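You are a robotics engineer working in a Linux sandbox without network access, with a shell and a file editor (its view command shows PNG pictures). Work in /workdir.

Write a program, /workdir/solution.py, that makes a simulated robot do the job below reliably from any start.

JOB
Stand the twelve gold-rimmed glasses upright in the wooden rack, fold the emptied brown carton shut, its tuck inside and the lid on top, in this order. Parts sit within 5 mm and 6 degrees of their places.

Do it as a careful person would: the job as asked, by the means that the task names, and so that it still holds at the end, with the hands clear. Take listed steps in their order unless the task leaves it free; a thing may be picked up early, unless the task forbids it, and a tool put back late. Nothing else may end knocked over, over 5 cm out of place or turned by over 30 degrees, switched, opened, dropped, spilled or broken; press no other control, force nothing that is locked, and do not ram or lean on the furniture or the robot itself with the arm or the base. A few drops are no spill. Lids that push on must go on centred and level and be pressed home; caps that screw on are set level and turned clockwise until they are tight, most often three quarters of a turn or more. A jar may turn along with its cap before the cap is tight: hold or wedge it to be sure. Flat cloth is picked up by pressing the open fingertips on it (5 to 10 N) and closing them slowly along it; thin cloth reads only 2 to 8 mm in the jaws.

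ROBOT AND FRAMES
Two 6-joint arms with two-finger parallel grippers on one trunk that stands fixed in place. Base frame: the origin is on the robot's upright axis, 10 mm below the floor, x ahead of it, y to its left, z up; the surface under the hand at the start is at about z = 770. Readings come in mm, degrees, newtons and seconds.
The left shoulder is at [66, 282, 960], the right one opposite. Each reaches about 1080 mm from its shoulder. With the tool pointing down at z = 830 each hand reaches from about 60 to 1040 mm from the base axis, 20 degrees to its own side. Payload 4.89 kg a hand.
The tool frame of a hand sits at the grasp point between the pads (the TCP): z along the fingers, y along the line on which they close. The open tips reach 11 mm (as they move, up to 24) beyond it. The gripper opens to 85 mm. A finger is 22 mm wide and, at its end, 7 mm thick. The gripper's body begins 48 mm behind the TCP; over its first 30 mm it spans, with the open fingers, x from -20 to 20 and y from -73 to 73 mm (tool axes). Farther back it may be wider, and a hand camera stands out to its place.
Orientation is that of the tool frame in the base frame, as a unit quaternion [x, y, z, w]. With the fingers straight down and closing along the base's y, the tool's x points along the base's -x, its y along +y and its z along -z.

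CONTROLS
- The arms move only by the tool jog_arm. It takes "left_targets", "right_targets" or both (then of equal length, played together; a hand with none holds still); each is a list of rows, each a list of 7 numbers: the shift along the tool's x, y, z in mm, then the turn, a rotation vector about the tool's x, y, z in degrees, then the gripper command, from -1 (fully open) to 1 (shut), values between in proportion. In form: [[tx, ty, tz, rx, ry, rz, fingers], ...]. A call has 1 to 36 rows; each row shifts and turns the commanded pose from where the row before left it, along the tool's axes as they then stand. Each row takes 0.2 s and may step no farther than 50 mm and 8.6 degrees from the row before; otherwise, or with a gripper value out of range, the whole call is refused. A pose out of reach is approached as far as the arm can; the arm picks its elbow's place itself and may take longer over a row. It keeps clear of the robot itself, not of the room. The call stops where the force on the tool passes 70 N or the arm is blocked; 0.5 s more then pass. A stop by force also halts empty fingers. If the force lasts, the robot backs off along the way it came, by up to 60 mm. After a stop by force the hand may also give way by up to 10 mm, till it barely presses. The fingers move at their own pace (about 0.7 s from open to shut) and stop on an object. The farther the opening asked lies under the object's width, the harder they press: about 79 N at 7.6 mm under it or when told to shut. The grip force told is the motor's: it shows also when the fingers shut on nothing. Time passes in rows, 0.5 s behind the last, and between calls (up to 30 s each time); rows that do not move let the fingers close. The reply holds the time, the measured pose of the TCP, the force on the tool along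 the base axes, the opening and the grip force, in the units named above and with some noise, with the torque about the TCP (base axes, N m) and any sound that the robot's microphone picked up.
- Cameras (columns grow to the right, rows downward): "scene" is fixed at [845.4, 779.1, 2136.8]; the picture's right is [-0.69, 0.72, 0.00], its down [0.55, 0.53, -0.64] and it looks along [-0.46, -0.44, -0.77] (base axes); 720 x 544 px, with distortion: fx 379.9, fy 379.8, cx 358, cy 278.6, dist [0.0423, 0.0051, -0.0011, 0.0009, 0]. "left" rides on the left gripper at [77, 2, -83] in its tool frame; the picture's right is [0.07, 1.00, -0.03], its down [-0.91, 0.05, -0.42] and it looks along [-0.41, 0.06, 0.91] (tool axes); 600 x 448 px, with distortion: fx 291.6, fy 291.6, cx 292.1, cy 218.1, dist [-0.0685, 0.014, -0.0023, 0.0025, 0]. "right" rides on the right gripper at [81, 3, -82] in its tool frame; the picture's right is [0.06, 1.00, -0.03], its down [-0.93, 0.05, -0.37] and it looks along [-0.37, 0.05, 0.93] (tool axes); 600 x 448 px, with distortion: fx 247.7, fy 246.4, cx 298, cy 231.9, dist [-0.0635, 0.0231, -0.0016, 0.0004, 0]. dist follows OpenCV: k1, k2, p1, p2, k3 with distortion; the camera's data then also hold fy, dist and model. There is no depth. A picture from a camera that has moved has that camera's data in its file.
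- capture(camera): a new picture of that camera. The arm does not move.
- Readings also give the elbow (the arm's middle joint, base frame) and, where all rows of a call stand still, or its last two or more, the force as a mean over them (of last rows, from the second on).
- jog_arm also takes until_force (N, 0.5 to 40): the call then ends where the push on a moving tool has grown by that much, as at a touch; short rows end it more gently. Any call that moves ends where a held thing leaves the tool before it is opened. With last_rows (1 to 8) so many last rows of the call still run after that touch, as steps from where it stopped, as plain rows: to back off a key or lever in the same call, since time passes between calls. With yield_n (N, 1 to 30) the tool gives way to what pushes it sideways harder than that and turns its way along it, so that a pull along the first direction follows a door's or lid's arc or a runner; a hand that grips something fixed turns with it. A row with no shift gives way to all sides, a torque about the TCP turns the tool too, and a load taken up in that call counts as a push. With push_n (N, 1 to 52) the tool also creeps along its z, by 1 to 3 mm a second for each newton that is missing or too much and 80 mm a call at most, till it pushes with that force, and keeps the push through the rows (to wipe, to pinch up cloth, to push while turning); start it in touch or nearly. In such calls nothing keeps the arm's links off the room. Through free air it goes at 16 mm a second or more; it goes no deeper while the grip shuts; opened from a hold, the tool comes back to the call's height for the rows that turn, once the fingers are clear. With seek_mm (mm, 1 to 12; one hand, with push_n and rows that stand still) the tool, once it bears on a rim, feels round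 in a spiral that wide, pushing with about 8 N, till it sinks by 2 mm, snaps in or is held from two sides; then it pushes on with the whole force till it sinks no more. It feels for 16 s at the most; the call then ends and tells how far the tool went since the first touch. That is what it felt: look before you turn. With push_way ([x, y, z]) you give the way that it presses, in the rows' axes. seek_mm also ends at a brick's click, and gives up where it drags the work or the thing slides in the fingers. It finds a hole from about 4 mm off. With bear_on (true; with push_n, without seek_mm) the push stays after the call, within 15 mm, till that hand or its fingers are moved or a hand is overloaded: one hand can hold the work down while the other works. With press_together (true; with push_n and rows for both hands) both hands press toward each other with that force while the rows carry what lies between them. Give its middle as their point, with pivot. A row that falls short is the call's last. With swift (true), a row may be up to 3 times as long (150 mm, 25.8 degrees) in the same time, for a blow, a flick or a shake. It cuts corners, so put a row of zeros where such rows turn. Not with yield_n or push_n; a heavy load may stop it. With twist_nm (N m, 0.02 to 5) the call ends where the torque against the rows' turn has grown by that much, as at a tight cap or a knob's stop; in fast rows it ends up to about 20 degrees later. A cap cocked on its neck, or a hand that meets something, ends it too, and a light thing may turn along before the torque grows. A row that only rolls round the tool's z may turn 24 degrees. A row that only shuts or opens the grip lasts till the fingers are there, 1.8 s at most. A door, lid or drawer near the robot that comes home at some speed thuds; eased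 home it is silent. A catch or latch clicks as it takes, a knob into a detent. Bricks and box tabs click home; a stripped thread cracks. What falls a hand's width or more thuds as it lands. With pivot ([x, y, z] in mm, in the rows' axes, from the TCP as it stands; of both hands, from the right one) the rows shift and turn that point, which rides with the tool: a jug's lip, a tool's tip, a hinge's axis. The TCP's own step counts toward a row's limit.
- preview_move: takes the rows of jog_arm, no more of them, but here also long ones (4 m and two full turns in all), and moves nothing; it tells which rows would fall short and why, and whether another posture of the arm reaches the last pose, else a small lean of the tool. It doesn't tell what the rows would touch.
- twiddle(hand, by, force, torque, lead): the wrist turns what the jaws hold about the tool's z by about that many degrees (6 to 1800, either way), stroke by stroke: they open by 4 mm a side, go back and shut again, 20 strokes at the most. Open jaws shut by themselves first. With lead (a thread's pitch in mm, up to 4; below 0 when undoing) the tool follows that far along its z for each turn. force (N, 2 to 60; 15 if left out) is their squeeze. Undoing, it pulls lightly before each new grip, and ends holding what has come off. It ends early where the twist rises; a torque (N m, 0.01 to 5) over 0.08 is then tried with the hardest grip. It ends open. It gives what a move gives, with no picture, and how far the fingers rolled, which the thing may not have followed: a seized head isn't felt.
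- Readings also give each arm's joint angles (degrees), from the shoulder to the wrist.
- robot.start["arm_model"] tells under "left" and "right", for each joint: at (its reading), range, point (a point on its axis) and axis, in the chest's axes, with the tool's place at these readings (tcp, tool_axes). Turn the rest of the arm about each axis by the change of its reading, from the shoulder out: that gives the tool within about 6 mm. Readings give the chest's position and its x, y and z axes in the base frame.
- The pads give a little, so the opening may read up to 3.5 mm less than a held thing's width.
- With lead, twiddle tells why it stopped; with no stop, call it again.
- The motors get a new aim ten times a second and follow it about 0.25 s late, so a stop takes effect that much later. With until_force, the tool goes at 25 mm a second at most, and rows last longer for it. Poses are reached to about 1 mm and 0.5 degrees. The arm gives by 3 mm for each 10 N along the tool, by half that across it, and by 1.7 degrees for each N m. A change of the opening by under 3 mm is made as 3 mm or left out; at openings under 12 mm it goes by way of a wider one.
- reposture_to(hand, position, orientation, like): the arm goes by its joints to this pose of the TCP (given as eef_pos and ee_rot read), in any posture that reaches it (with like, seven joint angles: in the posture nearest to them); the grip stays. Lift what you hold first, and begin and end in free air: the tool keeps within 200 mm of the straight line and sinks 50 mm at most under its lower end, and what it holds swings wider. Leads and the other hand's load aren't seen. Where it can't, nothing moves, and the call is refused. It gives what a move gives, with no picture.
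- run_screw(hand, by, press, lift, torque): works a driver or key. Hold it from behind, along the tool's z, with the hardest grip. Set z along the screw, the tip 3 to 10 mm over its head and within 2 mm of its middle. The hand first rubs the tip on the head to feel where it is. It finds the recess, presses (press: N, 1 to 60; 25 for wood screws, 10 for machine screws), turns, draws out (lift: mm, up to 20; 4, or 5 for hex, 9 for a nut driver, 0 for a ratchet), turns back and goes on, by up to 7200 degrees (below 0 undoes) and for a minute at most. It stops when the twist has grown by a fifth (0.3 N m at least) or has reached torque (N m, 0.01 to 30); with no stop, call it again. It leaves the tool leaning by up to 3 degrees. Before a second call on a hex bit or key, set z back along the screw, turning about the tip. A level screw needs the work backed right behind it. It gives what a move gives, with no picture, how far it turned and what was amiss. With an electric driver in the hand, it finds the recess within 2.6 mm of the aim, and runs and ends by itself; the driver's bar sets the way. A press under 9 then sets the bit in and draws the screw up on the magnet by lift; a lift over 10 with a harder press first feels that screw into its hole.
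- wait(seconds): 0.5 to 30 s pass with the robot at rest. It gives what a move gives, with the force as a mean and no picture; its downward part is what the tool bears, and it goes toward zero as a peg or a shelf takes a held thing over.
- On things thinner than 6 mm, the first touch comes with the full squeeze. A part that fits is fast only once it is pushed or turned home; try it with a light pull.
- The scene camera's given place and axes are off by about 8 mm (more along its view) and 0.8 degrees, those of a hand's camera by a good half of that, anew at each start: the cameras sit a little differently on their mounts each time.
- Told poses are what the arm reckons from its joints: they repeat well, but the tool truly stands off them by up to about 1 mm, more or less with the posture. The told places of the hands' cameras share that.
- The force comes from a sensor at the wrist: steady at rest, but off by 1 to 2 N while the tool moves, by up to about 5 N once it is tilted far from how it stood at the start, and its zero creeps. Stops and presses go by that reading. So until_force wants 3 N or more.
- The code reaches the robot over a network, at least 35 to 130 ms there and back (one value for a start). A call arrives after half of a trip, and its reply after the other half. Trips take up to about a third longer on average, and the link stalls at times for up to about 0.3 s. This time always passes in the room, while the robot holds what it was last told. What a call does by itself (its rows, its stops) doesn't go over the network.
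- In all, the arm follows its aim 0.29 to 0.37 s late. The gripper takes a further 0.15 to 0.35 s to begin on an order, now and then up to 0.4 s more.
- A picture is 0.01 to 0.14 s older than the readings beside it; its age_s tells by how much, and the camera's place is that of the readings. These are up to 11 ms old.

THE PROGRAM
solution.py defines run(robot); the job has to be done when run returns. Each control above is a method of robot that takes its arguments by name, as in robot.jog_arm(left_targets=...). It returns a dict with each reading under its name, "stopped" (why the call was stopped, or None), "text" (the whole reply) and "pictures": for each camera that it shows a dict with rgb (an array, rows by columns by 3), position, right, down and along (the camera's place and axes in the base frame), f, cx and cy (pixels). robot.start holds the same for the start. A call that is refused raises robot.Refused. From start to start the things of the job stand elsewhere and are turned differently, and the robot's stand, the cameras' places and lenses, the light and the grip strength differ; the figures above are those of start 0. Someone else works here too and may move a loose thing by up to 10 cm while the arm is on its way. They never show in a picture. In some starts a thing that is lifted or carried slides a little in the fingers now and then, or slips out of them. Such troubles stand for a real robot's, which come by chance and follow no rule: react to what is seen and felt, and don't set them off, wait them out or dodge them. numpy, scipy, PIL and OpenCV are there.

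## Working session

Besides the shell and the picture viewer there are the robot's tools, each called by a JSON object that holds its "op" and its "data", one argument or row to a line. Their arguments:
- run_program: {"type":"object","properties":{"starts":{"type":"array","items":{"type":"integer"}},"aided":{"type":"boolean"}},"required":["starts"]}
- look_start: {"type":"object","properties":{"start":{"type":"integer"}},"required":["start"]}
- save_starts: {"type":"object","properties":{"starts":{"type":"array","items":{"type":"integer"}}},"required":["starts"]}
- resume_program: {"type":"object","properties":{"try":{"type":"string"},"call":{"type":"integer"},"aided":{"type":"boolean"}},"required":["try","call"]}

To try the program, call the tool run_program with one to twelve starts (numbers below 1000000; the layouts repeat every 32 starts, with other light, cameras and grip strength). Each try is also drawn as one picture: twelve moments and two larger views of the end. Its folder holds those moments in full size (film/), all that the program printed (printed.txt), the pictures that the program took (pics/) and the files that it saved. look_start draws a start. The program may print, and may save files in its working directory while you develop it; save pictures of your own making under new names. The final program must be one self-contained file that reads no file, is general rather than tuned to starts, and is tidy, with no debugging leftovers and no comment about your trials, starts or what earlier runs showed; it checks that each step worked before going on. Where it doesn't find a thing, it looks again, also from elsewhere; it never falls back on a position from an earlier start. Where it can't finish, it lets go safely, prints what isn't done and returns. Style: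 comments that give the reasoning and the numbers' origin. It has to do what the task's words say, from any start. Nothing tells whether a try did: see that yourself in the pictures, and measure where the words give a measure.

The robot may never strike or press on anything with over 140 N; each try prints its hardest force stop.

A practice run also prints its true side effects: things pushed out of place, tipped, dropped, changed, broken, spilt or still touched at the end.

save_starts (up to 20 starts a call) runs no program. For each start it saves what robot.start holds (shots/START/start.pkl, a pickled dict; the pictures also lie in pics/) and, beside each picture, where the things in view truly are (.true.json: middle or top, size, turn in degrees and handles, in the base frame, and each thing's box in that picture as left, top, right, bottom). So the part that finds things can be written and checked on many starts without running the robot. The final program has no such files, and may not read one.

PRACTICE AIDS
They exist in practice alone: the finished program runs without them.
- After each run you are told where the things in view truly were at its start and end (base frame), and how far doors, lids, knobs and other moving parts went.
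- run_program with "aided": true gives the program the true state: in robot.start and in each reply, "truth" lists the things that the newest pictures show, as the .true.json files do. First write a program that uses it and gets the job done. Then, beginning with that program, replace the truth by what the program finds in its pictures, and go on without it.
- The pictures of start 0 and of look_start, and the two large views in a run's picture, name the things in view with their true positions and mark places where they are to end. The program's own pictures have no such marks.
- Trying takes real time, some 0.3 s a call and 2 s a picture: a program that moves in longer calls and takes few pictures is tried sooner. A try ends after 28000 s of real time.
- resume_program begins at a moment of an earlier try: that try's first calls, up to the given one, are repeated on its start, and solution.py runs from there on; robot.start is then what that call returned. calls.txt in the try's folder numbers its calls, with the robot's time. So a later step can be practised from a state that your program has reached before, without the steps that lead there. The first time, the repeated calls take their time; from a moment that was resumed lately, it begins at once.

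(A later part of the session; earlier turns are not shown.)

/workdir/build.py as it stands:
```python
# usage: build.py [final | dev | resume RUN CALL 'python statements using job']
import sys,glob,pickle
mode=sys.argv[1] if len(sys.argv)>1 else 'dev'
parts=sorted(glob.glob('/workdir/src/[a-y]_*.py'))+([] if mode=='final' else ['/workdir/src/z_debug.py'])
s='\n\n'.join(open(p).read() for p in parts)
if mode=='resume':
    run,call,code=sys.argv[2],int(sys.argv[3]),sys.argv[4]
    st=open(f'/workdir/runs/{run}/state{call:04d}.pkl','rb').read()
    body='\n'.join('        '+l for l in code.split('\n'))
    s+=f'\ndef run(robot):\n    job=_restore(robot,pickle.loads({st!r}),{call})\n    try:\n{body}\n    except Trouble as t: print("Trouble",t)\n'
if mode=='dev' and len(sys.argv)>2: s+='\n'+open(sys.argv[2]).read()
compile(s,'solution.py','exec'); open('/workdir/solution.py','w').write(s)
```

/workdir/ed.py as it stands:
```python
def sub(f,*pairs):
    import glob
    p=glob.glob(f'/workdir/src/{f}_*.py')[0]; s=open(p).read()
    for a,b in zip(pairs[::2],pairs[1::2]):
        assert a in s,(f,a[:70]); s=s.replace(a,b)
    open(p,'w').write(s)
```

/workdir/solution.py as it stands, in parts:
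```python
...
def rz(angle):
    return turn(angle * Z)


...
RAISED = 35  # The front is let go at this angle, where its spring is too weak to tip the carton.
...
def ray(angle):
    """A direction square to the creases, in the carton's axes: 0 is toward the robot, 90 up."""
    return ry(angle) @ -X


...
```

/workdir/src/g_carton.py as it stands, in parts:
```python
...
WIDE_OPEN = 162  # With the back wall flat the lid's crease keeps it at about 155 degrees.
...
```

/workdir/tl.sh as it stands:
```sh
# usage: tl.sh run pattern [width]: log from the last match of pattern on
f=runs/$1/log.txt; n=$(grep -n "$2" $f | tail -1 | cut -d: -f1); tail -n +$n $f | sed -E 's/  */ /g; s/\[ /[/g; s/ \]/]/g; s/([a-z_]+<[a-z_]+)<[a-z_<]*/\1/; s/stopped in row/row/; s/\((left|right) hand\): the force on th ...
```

{"op": "resume_program", "data": {
  "try": "081_start31",
  "call": 297
}}

```text
start 31: the program ran to its end; ended at 682 s after 483 calls; force stops 0; side effects: dozen carton tuck is still touched; picture: runs/082_start31/film.png
truly, at the start (base frame, mm): wooden glass rack middle [679.0, -31.0, 765.0], turned -88.0 degrees; gold-rimmed shot glass middle [770.0, 324.0, 791.0], turned -101.0 degrees; gold-rimmed shot glass middle [760.0, 271.0, 791.0], turned -101.0 degrees; gold-rimmed shot glass middle [750.0, 218.0, 791.0], turned -101.0 degrees; gold-rimmed shot glass middle [740.0, 165.0, 791.0], turned -101.0 degrees; gold-rimmed shot glass middle [716.0, 334.0, 791.0], turned -101.0 degrees; gold-rimmed shot glass middle [706.0, 281.0, 791.0], turned -101.0 degrees; gold-rimmed shot glass middle [696.0, 228.0, 791.0], turned -101.0 degrees; gold-rimmed shot glass middle [686.0, 175.0, 791.0], turned -101.0 degrees; gold-rimmed shot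 glass middle [661.0, 344.0, 791.0], turned -101.0 degrees; gold-rimmed shot glass middle [651.0, 291.0, 791.0], turned -101.0 degrees; gold-rimmed shot glass middle [641.0, 238.0, 791.0], turned -101.0 degrees; gold-rimmed shot glass middle [631.0, 185.0, 791.0], turned -101.0 degrees; brown carton middle [701.0, 255.0, 790.0], turned -101.0 degrees; brown carton slotted tuck middle [501.0, 292.0, 768.0], turned to 40.0 degrees (shut 0.0, open 80.0); brown carton top flap middle [522.0, 288.0, 759.0], turned to 87.1 degrees (shut 0.0, open 100.0)
truly, at the end (base frame, mm): wooden glass rack middle [679.0, -31.0, 765.0], turned -88.0 degrees; gold-rimmed shot glass middle [742.0, 69.0, 797.0], turned -100.0 degrees; gold-rimmed shot glass middle [618.0, -130.0, 797.0], turned 51.0 degrees; gold-rimmed shot glass middle [680.0, 2.0, 797.0], turned -100.0 degrees; gold-rimmed shot glass middle [683.0, -130.0, 797.0], turned 51.0 degrees; gold-rimmed shot glass middle [681.0, -64.0, 797.0], turned 53.0 degrees; gold-rimmed shot glass middle [616.0, -66.0, 797.0], turned -100.0 degrees; gold-rimmed shot glass middle [749.0, -126.0, 797.0], turned 52.0 degrees; gold-rimmed shot glass middle [677.0, 66.0, 797.0], turned -100.0 degrees; gold-rimmed shot glass middle [614.0, 0.0, 797.0], turned -101.0 degrees; gold-rimmed shot glass middle [746.0, -61.0, 797.0], turned 52.0 degrees; gold-rimmed shot glass middle [612.0, 65.0, 797.0], turned -100.0 degrees; gold-rimmed shot glass middle [744.0, 4.0, 797.0], turned 53.0 degrees; brown carton middle [561.0, 236.0, 790.0], turned -89.0 degrees; brown carton slotted tuck middle [379.0, 234.0, 836.0], turned to -7.1 degrees (shut 0.0, open 80.0); brown carton top flap middle [394.0, 234.0, 809.0], turned to 76.2 degrees (shut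 0.0, open 100.0)
truly, parts that move: brown carton slotted tuck turns from 0 (shut) to 80 (open) degrees: 40 at the start, -7.1 to 40.2 on the way, -7.1 at the end; brown carton top flap turns from 0 (shut) to 100 (open) degrees: 87.1 at the start, 76.2 to 91.3 on the way, 76.2 at the end; brown carton lid turns from 0 (shut) to 100 (open) degrees: 60 at the start, 60 to 60.6 on the way, 60.6 at the end; brown carton back wall turns from 0 (shut) to 90 (open) degrees: 40.2 at the start, 40.2 to 42.2 on the way, 42.2 at the end; brown carton front wall turns from 0 (shut) to 90 (open) degrees: 90 at the start, 90 to 90 on the way, 90 at the end
```

```bash
cd /workdir && cut -c1-200 runs/082_start31/log.txt
```

```text
c295  r t654  [440.7  69.6 957.7] e [-0.4  1.9 -5.8] F [ 1.3  0.3 -0.6] gap 56.0   
45 -41 .BB .BB BBB .B. ... | .BB .BB .BB .B. ... | .BB .BB .BB ... ... | .BB .BB .BB ... ... | 
30 -48 .B. .B. .B. ... ... | ... ... ... ... ... | ... ... ... ... ... | ... ... ... ... ... | 
30 -41 .B. ... ... ... ... | ... ... ... ... ... | ... ... ... ... ... | ... ... ... ... ... | 
15 -48 ... ... ... ... ... | ... ... ... ... ... | ... ... ... ... ... | A.A A.. A.. ... ... | 
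15 -41 ... ... ... ... ... | ... ... ... ... ... | ... ... ... ... ... | A.A A.. ... ... ... | 
 0 -48 ... ... ... ... ... | ... ... ... ... ... | A.A A.A A.. ... ... | A.A A.A A.A A.A A.. | 
30 -35 ... ... ... ... ... | ... ... ... ... ... | ... ... ... ... ... | ... ... ... ... ... | 
60 -35 BBB BBB BBB BB. ... | BBB BBB BB. ... ... | BBB BBB B.. ... ... | BBB BBB B.. ... ... | 
```

```bash
cd /workdir && grep -h "CAP.*pin<" runs/081_start{33,59,40,50}/log.txt | cut -c1-130; cat > /tmp/e.py <<'EOF'
from ed import sub
sub('g','''        sideways = np.interp(angle, (RAISED, 75, 120, 180), (45, 30, 30, 38))
        forward = np.interp(angle, (RAISED, 75, 120, 180), (41, 30, 30, 15))
''','''        sideways = np.interp(angle, (120, 180), (30, 38))  # At 30 the wrist passes between trunk and left arm.
        forward = np.interp(angle, (RAISED, 75, 120, 180), (46, 30, 30, 15))
''','''        before = place + rz(self.carton.yaw) @ (45 * ray(RAISED) - 40 * Y)  # From the right, clear of the left arm.
''','''        before = place + 50 * rz(self.carton.yaw) @ ray(RAISED)
''')
EOF
PYTHONPATH=. python3 /tmp/e.py;  python3 build.py resume 081_start31 292 "f=job.folder; f.raise_front(); f.fold_flap(); f.fold_lid(); job.shut=job.holding_lid=True; job.work()"; sed -i 's/^        f=job.folder; f.raise/        job.left.load=Load(job.left,Z,Z,14,"tuck"); f=job.folder; f.raise/' solution.py
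```

```text
c310 CAP 62 right look<pin<raise_front<fold<work C[637,212,794]-90/0 stuck=1.9 tflap=90.2
c319 CAP 63 left look<pin<fold_flap<fold<work C[636,211,794]-90/0 stuck=-0.9 tflap=85.2
c326 CAP 70 right look<pin<raise_front<fold<work C[608,61,786]-90/0 stuck=0.9 tflap=89.0
c335 CAP 71 left look<pin<fold_flap<fold<work C[611,60,785]-90/0 stuck=-0.1 tflap=85.9
c294 CAP 59 right look<pin<raise_front<fold<work C[656,160,787]-83/0 stuck=1.6 tflap=90.6
c303 CAP 60 left look<pin<fold_flap<fold<work C[657,160,786]-83/0 stuck=-1.9 tflap=85.0
c314 CAP 62 right look<pin<raise_front<fold<work C[627,158,789]-90/0 stuck=0.2 tflap=89.7
c323 CAP 63 left look<pin<fold_flap<fold<work C[628,159,789]-90/0 stuck=-1.9 tflap=85.3
```

{"op": "resume_program", "data": {
  "try": "081_start31",
  "call": 292,
  "aided": true
}}

```text
start 31: the program ran to its end; ended at 875 s after 97 calls; force stops 0; side effects: none; picture: runs/083_start31/film.png
truly, at the start (base frame, mm): wooden glass rack middle [679.0, -31.0, 765.0], turned -88.0 degrees; gold-rimmed shot glass middle [770.0, 324.0, 791.0], turned -101.0 degrees; gold-rimmed shot glass middle [760.0, 271.0, 791.0], turned -101.0 degrees; gold-rimmed shot glass middle [750.0, 218.0, 791.0], turned -101.0 degrees; gold-rimmed shot glass middle [740.0, 165.0, 791.0], turned -101.0 degrees; gold-rimmed shot glass middle [716.0, 334.0, 791.0], turned -101.0 degrees; gold-rimmed shot glass middle [706.0, 281.0, 791.0], turned -101.0 degrees; gold-rimmed shot glass middle [696.0, 228.0, 791.0], turned -101.0 degrees; gold-rimmed shot glass middle [686.0, 175.0, 791.0], turned -101.0 degrees; gold-rimmed shot glass middle [661.0, 344.0, 791.0], turned -101.0 degrees; gold-rimmed shot glass middle [651.0, 291.0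, 791.0], turned -101.0 degrees; gold-rimmed shot glass middle [641.0, 238.0, 791.0], turned -101.0 degrees; gold-rimmed shot glass middle [631.0, 185.0, 791.0], turned -101.0 degrees; brown carton middle [701.0, 255.0, 790.0], turned -101.0 degrees; brown carton slotted tuck middle [501.0, 292.0, 768.0], turned to 40.0 degrees (shut 0.0, open 80.0); brown carton top flap middle [522.0, 288.0, 759.0], turned to 87.1 degrees (shut 0.0, open 100.0)
truly, at the end (base frame, mm): wooden glass rack middle [541.0, 193.0, 839.0], turned 0.0 degrees; gold-rimmed shot glass middle [443.0, 259.0, 871.0], turned -12.0 degrees; gold-rimmed shot glass middle [637.0, 128.0, 872.0], turned 139.0 degrees; gold-rimmed shot glass middle [572.0, 192.0, 872.0], turned -11.0 degrees; gold-rimmed shot glass middle [639.0, 192.0, 872.0], turned 139.0 degrees; gold-rimmed shot glass middle [508.0, 193.0, 871.0], turned 143.0 degrees; gold-rimmed shot glass middle [573.0, 129.0, 871.0], turned -12.0 degrees; gold-rimmed shot glass middle [638.0, 259.0, 872.0], turned 140.0 degrees; gold-rimmed shot glass middle [443.0, 194.0, 871.0], turned -12.0 degrees; gold-rimmed shot glass middle [507.0, 129.0, 871.0], turned -13.0 degrees; gold-rimmed shot glass middle [573.0, 258.0, 871.0], turned 140.0 degrees; gold-rimmed shot glass middle [442.0, 129.0, 871.0], turned -12.0 degrees; gold-rimmed shot glass middle [508.0, 259.0, 871.0], turned 141.0 degrees; brown carton middle [565.0, 236.0, 790.0], turned -90.0 degrees; brown carton top flap middle [506.0, 236.0, 827.0], turned to -0.0 degrees (shut 0.0, open 100.0); brown carton lid middle [585.0, 236.0, 829.0], turned to -0.0 degrees (shut 0.0, open 100.0)
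truly, parts that move: brown carton slotted tuck turns from 0 (shut) to 80 (open) degrees: 40 at the start, -3.1 to 40.2 on the way, -3 at the end; brown carton top flap turns from 0 (shut) to 100 (open) degrees: 87.1 at the start, -0 to 91.3 on the way, -0 at the end; brown carton lid turns from 0 (shut) to 100 (open) degrees: 60 at the start, -0 to 60.6 on the way, -0 at the end; brown carton back wall turns from 0 (shut) to 90 (open) degrees: 40.2 at the start, 40.2 to 42.2 on the way, 42.2 at the end; brown carton front wall turns from 0 (shut) to 90 (open) degrees: 90 at the start, 90 to 90 on the way, 90 at the end
```

```bash
cd /workdir && bash tl.sh 083_start31 "== raise_front" 140 | head -34; bash tl.sh 081_start59 "== fold " 140 | head -24
```

```text
== raise_front () after call 294
c295 r t646 look<pin [572.3 158.3 970.3] e [0.1 -1.1 2.4] F [1.2 -0.2 -0.4] gap 0.0 
c296 CAP 1 right look<pin C[561,237,790]-90/0 stuck=1.4 tflap=90.2
 fit carton[562.8 236.3 754.6] 0.3 1.055 q1.00 seen0.99
c297 r t647 bear_down<press [590.9 168.8 849.7] e [0.4 0.4 -0.4] F [1. -0.2 -0.1] gap 0.0 
c298 r t649 bear_down<press [591.3 169. 843.5] e [0.8 0.6 -6.6] F [0.6 0.8 14.3] gap 0.0 
 lowest 62.1
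c299 l t652 raise_front [390.9 316.9 855.1] e [-0.5 0.3 0.8] F [-0.8 1.4 -1.2] gap 1.5 
c300 r t654 arrive<raise_front [317.9 198.3 903.1] e [0. 0.5 -15.1] F [1.7 -0.4 0.7] gap 0.0 
c301 r t656 raise_front [359.6 198. 809.7] e [0.8 -0. 0.1] F [0.4 -0.6 0.6] gap 0.0 
c302 l t658 grip<release [391.4 316.9 854.7] e [-0. 0.3 0.4] F [-0.4 1.4 -1.1] gap 14.0 
c303 l t659 raise_front [410.9 316.3 883.6] e [-0.6 -0.4 0.6] F [-0.7 1.3 -1.2] gap 14.0 
== fold_flap () after call 303
c304 l t661 look<pin [561.6 288.8 970.2] e [-0.9 -0.2 1.6] F [-0.5 -0.7 -0.2] gap 0.0 
c305 CAP 2 left look<pin C[561,235,790]-90/0 stuck=-3.1 tflap=82.7
 fit carton[562. 235.1 754.6] 0.2 1.055 q0.97 seen0.75
c306 l t663 bear_down<press [588.8 235.4 850.1] e [-0.6 0.2 -0.6] F [-0.1 0.1 0.1] gap 0.0 
c307 l t664 bear_down<press [589.1 235.4 846.9] e [-0.3 0.2 -3.8] F [-3.8 0.8 15.6] gap 0.0 
 lowest 64.6
c308 r t672 bear_down<press [501.4 194.3 852.8] e [0.5 0.6 1.1] F [1.2 -0.7 0.2] gap 0.0 thud 
c309 r t674 bear_down<press [502.1 194.1 847.4] e [1.2 0.4 -4.3] F [2.5 -2. 15.4] gap 0.0 thud 
 lowest 65.9
== fold_lid () after call 309
c310 l t676 arrive<fold_lid [588.7 234.8 986.7] e [-0.7 -0.4 -9.] F [-0.7 -0.8 -0.6] gap 0.0 
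c311 l t679 feel<fold_lid [857.5 314.2 891.5] e [0.2 -1.1 -1.4] F [-0.7 -0.4 0.4] gap 0.0 
c312 l t684 feel<fold_lid [856.8 314.2 791.4] e [-0.5 -1.1 -1.5] F [-0.3 -0.2 0.3] gap 0.0 
c313 l t692 bear_down<press [548.2 325.1 858.9] e [0.2 0.7 0.3] F [-0.4 0.7 1.2] gap 0.0 thud 
c314 l t694 bear_down<press [546.6 324.8 856.2] e [-1.4 0.4 -2.4] F [-6.9 -0.3 14.] gap 0.0 
 lowest 71.2
c315 r t696 look<fold_lid [576.3 126.1 1005.1] e [-0.2 0.3 -11.4] F [0.3 0.1 -1.3] gap 0.0 
c316 CAP 3 right look<fold_lid C[563,235,790]-90/0 stuck=-3.1 clid=-0.0
 fit shut carton[562.7 235.6 754.6] 0.1 1.055 q0.61 seen1.00
== weigh_down () after call 316
== take_rack () after call 316
== fold () after call 319
c320 l t708 look<approach [688.2 179.4 939.5] e [0.1 -0.4 0.7] F [0.1 0.4 -0.3] gap 40.3 
c321 CAP 69 left look<approach C[788,88,785]-111/0 fwall=90.0 stuck=40.1
 fit carton[788. 87.9 752.8] -21.4 0.979 q1.00 seen0.84
c322 l t710 arrive<pinch [632.8 228.7 815.9] e [-0. -0.8 -0.1] F [0.7 -0.1 0.] gap 40.3 
c323 l t713 grip<pinch [632.8 229.8 787.] e [-0. 0.3 1.] F [0.7 -0.2 2.2] gap 1.6 
c324 l t719 pull<fold [414.1 136.7 793.3] e [0.5 -0.5 1.2] F [0.9 0.2 -0.9] gap 1.6 
== raise_front () after call 324
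c325 r t722 look<pin [617.4 -10.6 953.1] e [-0.4 0.2 0.7] F [-1.3 -1.1 0.4] gap 0.0 
c326 CAP 70 right look<pin C[608,61,786]-90/0 stuck=0.9 tflap=89.0
 fit carton[608.8 62. 752.8] -0.2 0.979 q1.00 seen0.99
c327 r t724 bear_down<press [634.3 -2.2 843.3] e [0.2 -0. 0.2] F [0. 0.4 0.6] gap 0.0 
c328 r t726 bear_down<press [634.6 -2.2 837.1] e [0.5 -0. -6.] F [-3.1 -0.7 14.1] gap 0.0 
 lowest 62.3
c329 l t728 raise_front<fold [452.4 137.4 848.2] e [0.6 -0.3 1.] F [0.4 2.6 -0.2] gap 1.6 
c330 r t731 arrive<raise_front [382.5 -17.8 891.6] e [-0. -0.3 -12.9] F [-0.6 -1.9 0.1] gap 0.0 
c331 r t733 raise_front<fold [418.6 23.5 801.1] e [-0.9 1.1 -0.1] F [-0.5 -2.9 1.] gap 0.0 
c332 l t734 grip<release [452.3 137.3 847.8] e [0.5 -0.4 0.6] F [-0.8 1. 0.9] gap 14.1 
c333 l t735 raise_front<fold [472.7 137.5 876.6] e [0.8 -0.1 0.8] F [-0.5 0.8 0.3] gap 14.1 
== fold_flap () after call 333
c334 l t737 look<pin [610.1 111.2 953.9] e [1.1 0.3 0.9] F [-0.2 0.4 -0.8] gap 0.0 
c335 CAP 71 left look<pin C[611,60,785]-90/0 stuck=-0.1 tflap=85.9
 fit carton[612.2 60.5 752.8] -0.2 0.979 q0.99 seen0.76
c336 l t739 bear_down<press [637.3 60.6 843.7] e [-0.3 0.2 0.] F [0.2 -0.1 -0.1] gap 0.0 
```

```bash
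cd /workdir && for s in 50 59; do n=$(grep -n "held thing" runs/081_start$s/log.txt | head -1 | cut -d: -f1); sed -n "$((n-3)),$((n+75))p" runs/081_start$s/log.txt | grep -v "rim stands\|CAP\|  fit" | sed -E 's/  */ /g; s/([a-z_]+<[a-z_]+)<[a-z_<]*/\1/' | cut -c1-130 | head -24; echo; done
```

```text
c356 r t858 feel<take_rack [ 755.8 -124.4 801.6] e [ 0.2 0.1 -0. ] F [-1.6 -0.6 0. ] gap 44.0 
c357 r t860 feel<take_rack [ 755.6 -124.7 786.8] e [-0. -0.2 7.2] F [-1.5 -0.3 -0.2] gap 44.0 stopped in row 10 (right hand): the 
c358 r t862 grip<take_rack [ 755.8 -125. 789. ] e [ 0.2 -0.3 0.2] F [-3.1 -0.4 1.3] gap 23.7 
c359 r t866 arrive<set_rack [ 736.9 -124.2 882. ] e [ 130.1 -243.1 -0.5] F [-1.3 -0.6 -0.3] gap 0.0 stopped in row 18 (right hand)
!! TROUBLE weigh_down Trouble('stopped in row 18 (right hand): the held thing left the tool; the commanded pose is now the measure
== recover () after call 359
c360 r t868 grip<release [ 736.9 -124.4 882.2] e [ 0. -0.2 0.2] F [-1.4 -0.7 -0.3] gap 44.8 
c361 r t873 free<free_hands [ 419.8 -320.1 1000.1] e [-0.2 -0.1 0.1] F [-1.7 -0.3 -0.7] gap 44.8 
c362 r t876 look<locate [ 739.5 -123.5 1006.6] e [ 0.3 0.1 -0.2] F [-2. -0.5 -0.8] gap 44.8 
c364 r t879 look<locate [ 748. -139.4 1006.2] e [-0.1 -0.2 -0.6] F [-2.2 -0.3 -0.5] gap 44.8 
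c366 r t885 count_racked<recover [ 420.5 -321.1 1000.8] e [ 0.5 -1.1 0.8] F [-1.6 -0.4 -0.4] gap 44.8 
c367 r t891 look<look_for_one [ 737. -194. 997.6] e [-0. 0.3 1.3] F [-2.1 -0.8 -1.1] gap 0.0 
c369 r t895 look<look_for_one [ 667.3 -124.6 996.2] e [ 0.5 -0.3 -0.1] F [-1.7 0.1 -0.4] gap 0.0 
c371 r t897 look<look_for_one [ 754.3 -141.4 998.7] e [-0.4 0.9 0.1] F [-1.8 -1. -0.4] gap 0.0 
c373 r t900 look<look_for_one [737.3 -54.5 996.5] e [ 0.5 -0.4 0.2] F [-1.4 -0.7 -0.1] gap 0.0 
 glass n4 [ 639.2 -213.4 789.4] [ 0.8 -0.8 100. ] q0.39 true (1, 0)
c375 r t908 look<look_for_one [ 564.2 -138.5 981.5] e [-0.3 0.4 0.6] F [-1.6 0.3 -0.3] gap 0.0 
c377 r t911 look<look_for_one [ 696.7 -270.6 992.5] e [0.2 0.2 0.2] F [-1.7 -0.5 -0.6] gap 0.0 
c379 r t914 look<look_for_one [ 696.4 -155.8 992.2] e [-0.2 0.2 -0.1] F [-1.1 -0.7 0.1] gap 0.0 
c381 r t917 look<look_for_one [ 564.7 -288.1 980.1] e [ 0. -0.1 -0.8] F [-1.6 0.3 -1.2] gap 0.0 
 glass n8 [ 639.3 -213.7 789.8] [ 0.4 -0.1 100. ] q0.38 true (1, 0)
c383 r t926 look<look_for_one [ 737.6 -194.8 995.4] e [ 0.6 -0.5 -0.9] F [-2.1 -0.6 -1.2] gap 0.0 
c385 r t930 look<look_for_one [ 666.8 -123.9 996.2] e [ 0. 0.4 -0.1] F [-1.7 0. -0.8] gap 0.0 
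c387 r t932 look<look_for_one [ 754.5 -142.5 998.8] e [-0.2 -0.2 0.2] F [-2. -0.2 0.3] gap 0.0 

c268 l t588 feel<take_by_foot [671.5 115.1 851.9] e [-0.7 1.1 -0.1] F [ 0.7 -0.4 -0.9] gap 52.0 
c269 l t590 feel<take_by_foot [672.1 114.4 819.4] e [-0.1 0.4 -0.6] F [ 0.7 -0.3 -0.4] gap 52.0 
c270 l t592 grip<take_by_foot [672.2 114.4 819.5] e [ 0. 0.4 -0.5] F [ 0.7 -0.2 -0.3] gap 39.2 
c271 l t594 arrive<hand_over [671.9 114.5 887.4] e [147. 61.4 27.9] F [ 0.6 -0.2 -0.8] gap 32.8 stopped in row 6 (left hand): the 
!! TROUBLE rack_upturned Trouble('stopped in row 6 (left hand): the held thing left the tool; the commanded pose is now the measur
== recover () after call 271
c272 l t595 grip<release [671.9 114.5 887.7] e [0. 0. 0.3] F [ 0.5 -0.1 -0.9] gap 52.0 
c273 l t598 free<free_hands [500.5 301.2 999.7] e [ 0.5 1.2 -0.3] F [ 0.4 -0.4 -0.4] gap 52.0 
c274 r t600 free<free_hands [ 420.3 -320.2 999.9] e [ 0.3 -0.2 -0.1] F [-0.2 -0.2 -1.2] gap 53.1 
c275 r t603 look<locate [ 707.3 -201.8 1007.6] e [ 0.4 0.1 -0.6] F [-0.3 0. -0.6] gap 53.1 
c277 r t606 look<locate [ 712.2 -187.2 1008.5] e [-0.3 -0.4 0.3] F [-0.3 -0.5 -0.9] gap 53.1 
c279 r t610 count_racked<recover [ 419.9 -320.7 1001.2] e [-0.1 -0.7 1.2] F [ 0. -0.2 -1.1] gap 53.1 
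c280 l t613 look<locate [ 792.6 82.2 1005.7] e [ 0.5 -0.1 -0.9] F [ 0. -0.3 -0.2] gap 52.0 
c282 l t616 recover [ 499.7 300. 1001.6] e [-0.3 0. 1.6] F [ 0.5 -0.3 -0.4] gap 52.0 
c283 l t620 look<look_for_one [ 676.3 62.6 1000.8] e [0. 0.3 0. ] F [-1. 0.8 -0.1] gap 0.0 
c285 l t624 look<look_for_one [ 619.8 110. 1001.4] e [ 0.1 -0.1 0.6] F [ 0.3 -0.4 -1.2] gap 0.0 
c287 l t626 look<look_for_one [744.7 114.4 991.5] e [-0.1 0.1 0.2] F [0. 0.2 0.2] gap 0.0 
c289 l t629 look<look_for_one [ 667.5 167.3 1000.7] e [-0. 0.6 -0.1] F [ 1.1 -0.9 -0.7] gap 0.0 
 glass n4 [675.8 107. 785.6] [ 2.4 -1.1 -100. ] q0.42 true (2, 180)
c291 l t637 look<look_for_one [610. 166.8 988.4] e [ 0.4 -0.2 0. ] F [ 0.9 0. -0.9] gap 0.0 
c293 l t639 look<look_for_one [693.7 60.4 984.1] e [ 0.1 -0.9 0.7] F [-0.3 0.8 0.1] gap 0.0 
c295 l t643 look<look_for_one [749.8 175.4 983.2] e [ 0.1 0.8 -0.2] F [ 0.7 -0.3 0.4] gap 0.0 
c297 l t645 look<look_for_one [615.4 40.7 987.6] e [-0.4 -0. -0.8] F [-0.5 0.9 -0.7] gap 0.0 
 glass n8 [675.6 106.8 785.2] [ 1.1 -0.7 -100. ] q0.39 true (2, 180)
```

```bash
cd /workdir && cat > /tmp/e.py <<'EOF'
from ed import sub
sub('g','np.linspace(RAISED, 180, 36)','np.linspace(RAISED, 180, 108)','np.linspace(WIDE_OPEN, 2, 36)','np.linspace(WIDE_OPEN, 2, 108)')
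EOF
PYTHONPATH=. python3 /tmp/e.py;  python3 build.py dev
```

```text
(no output)
```

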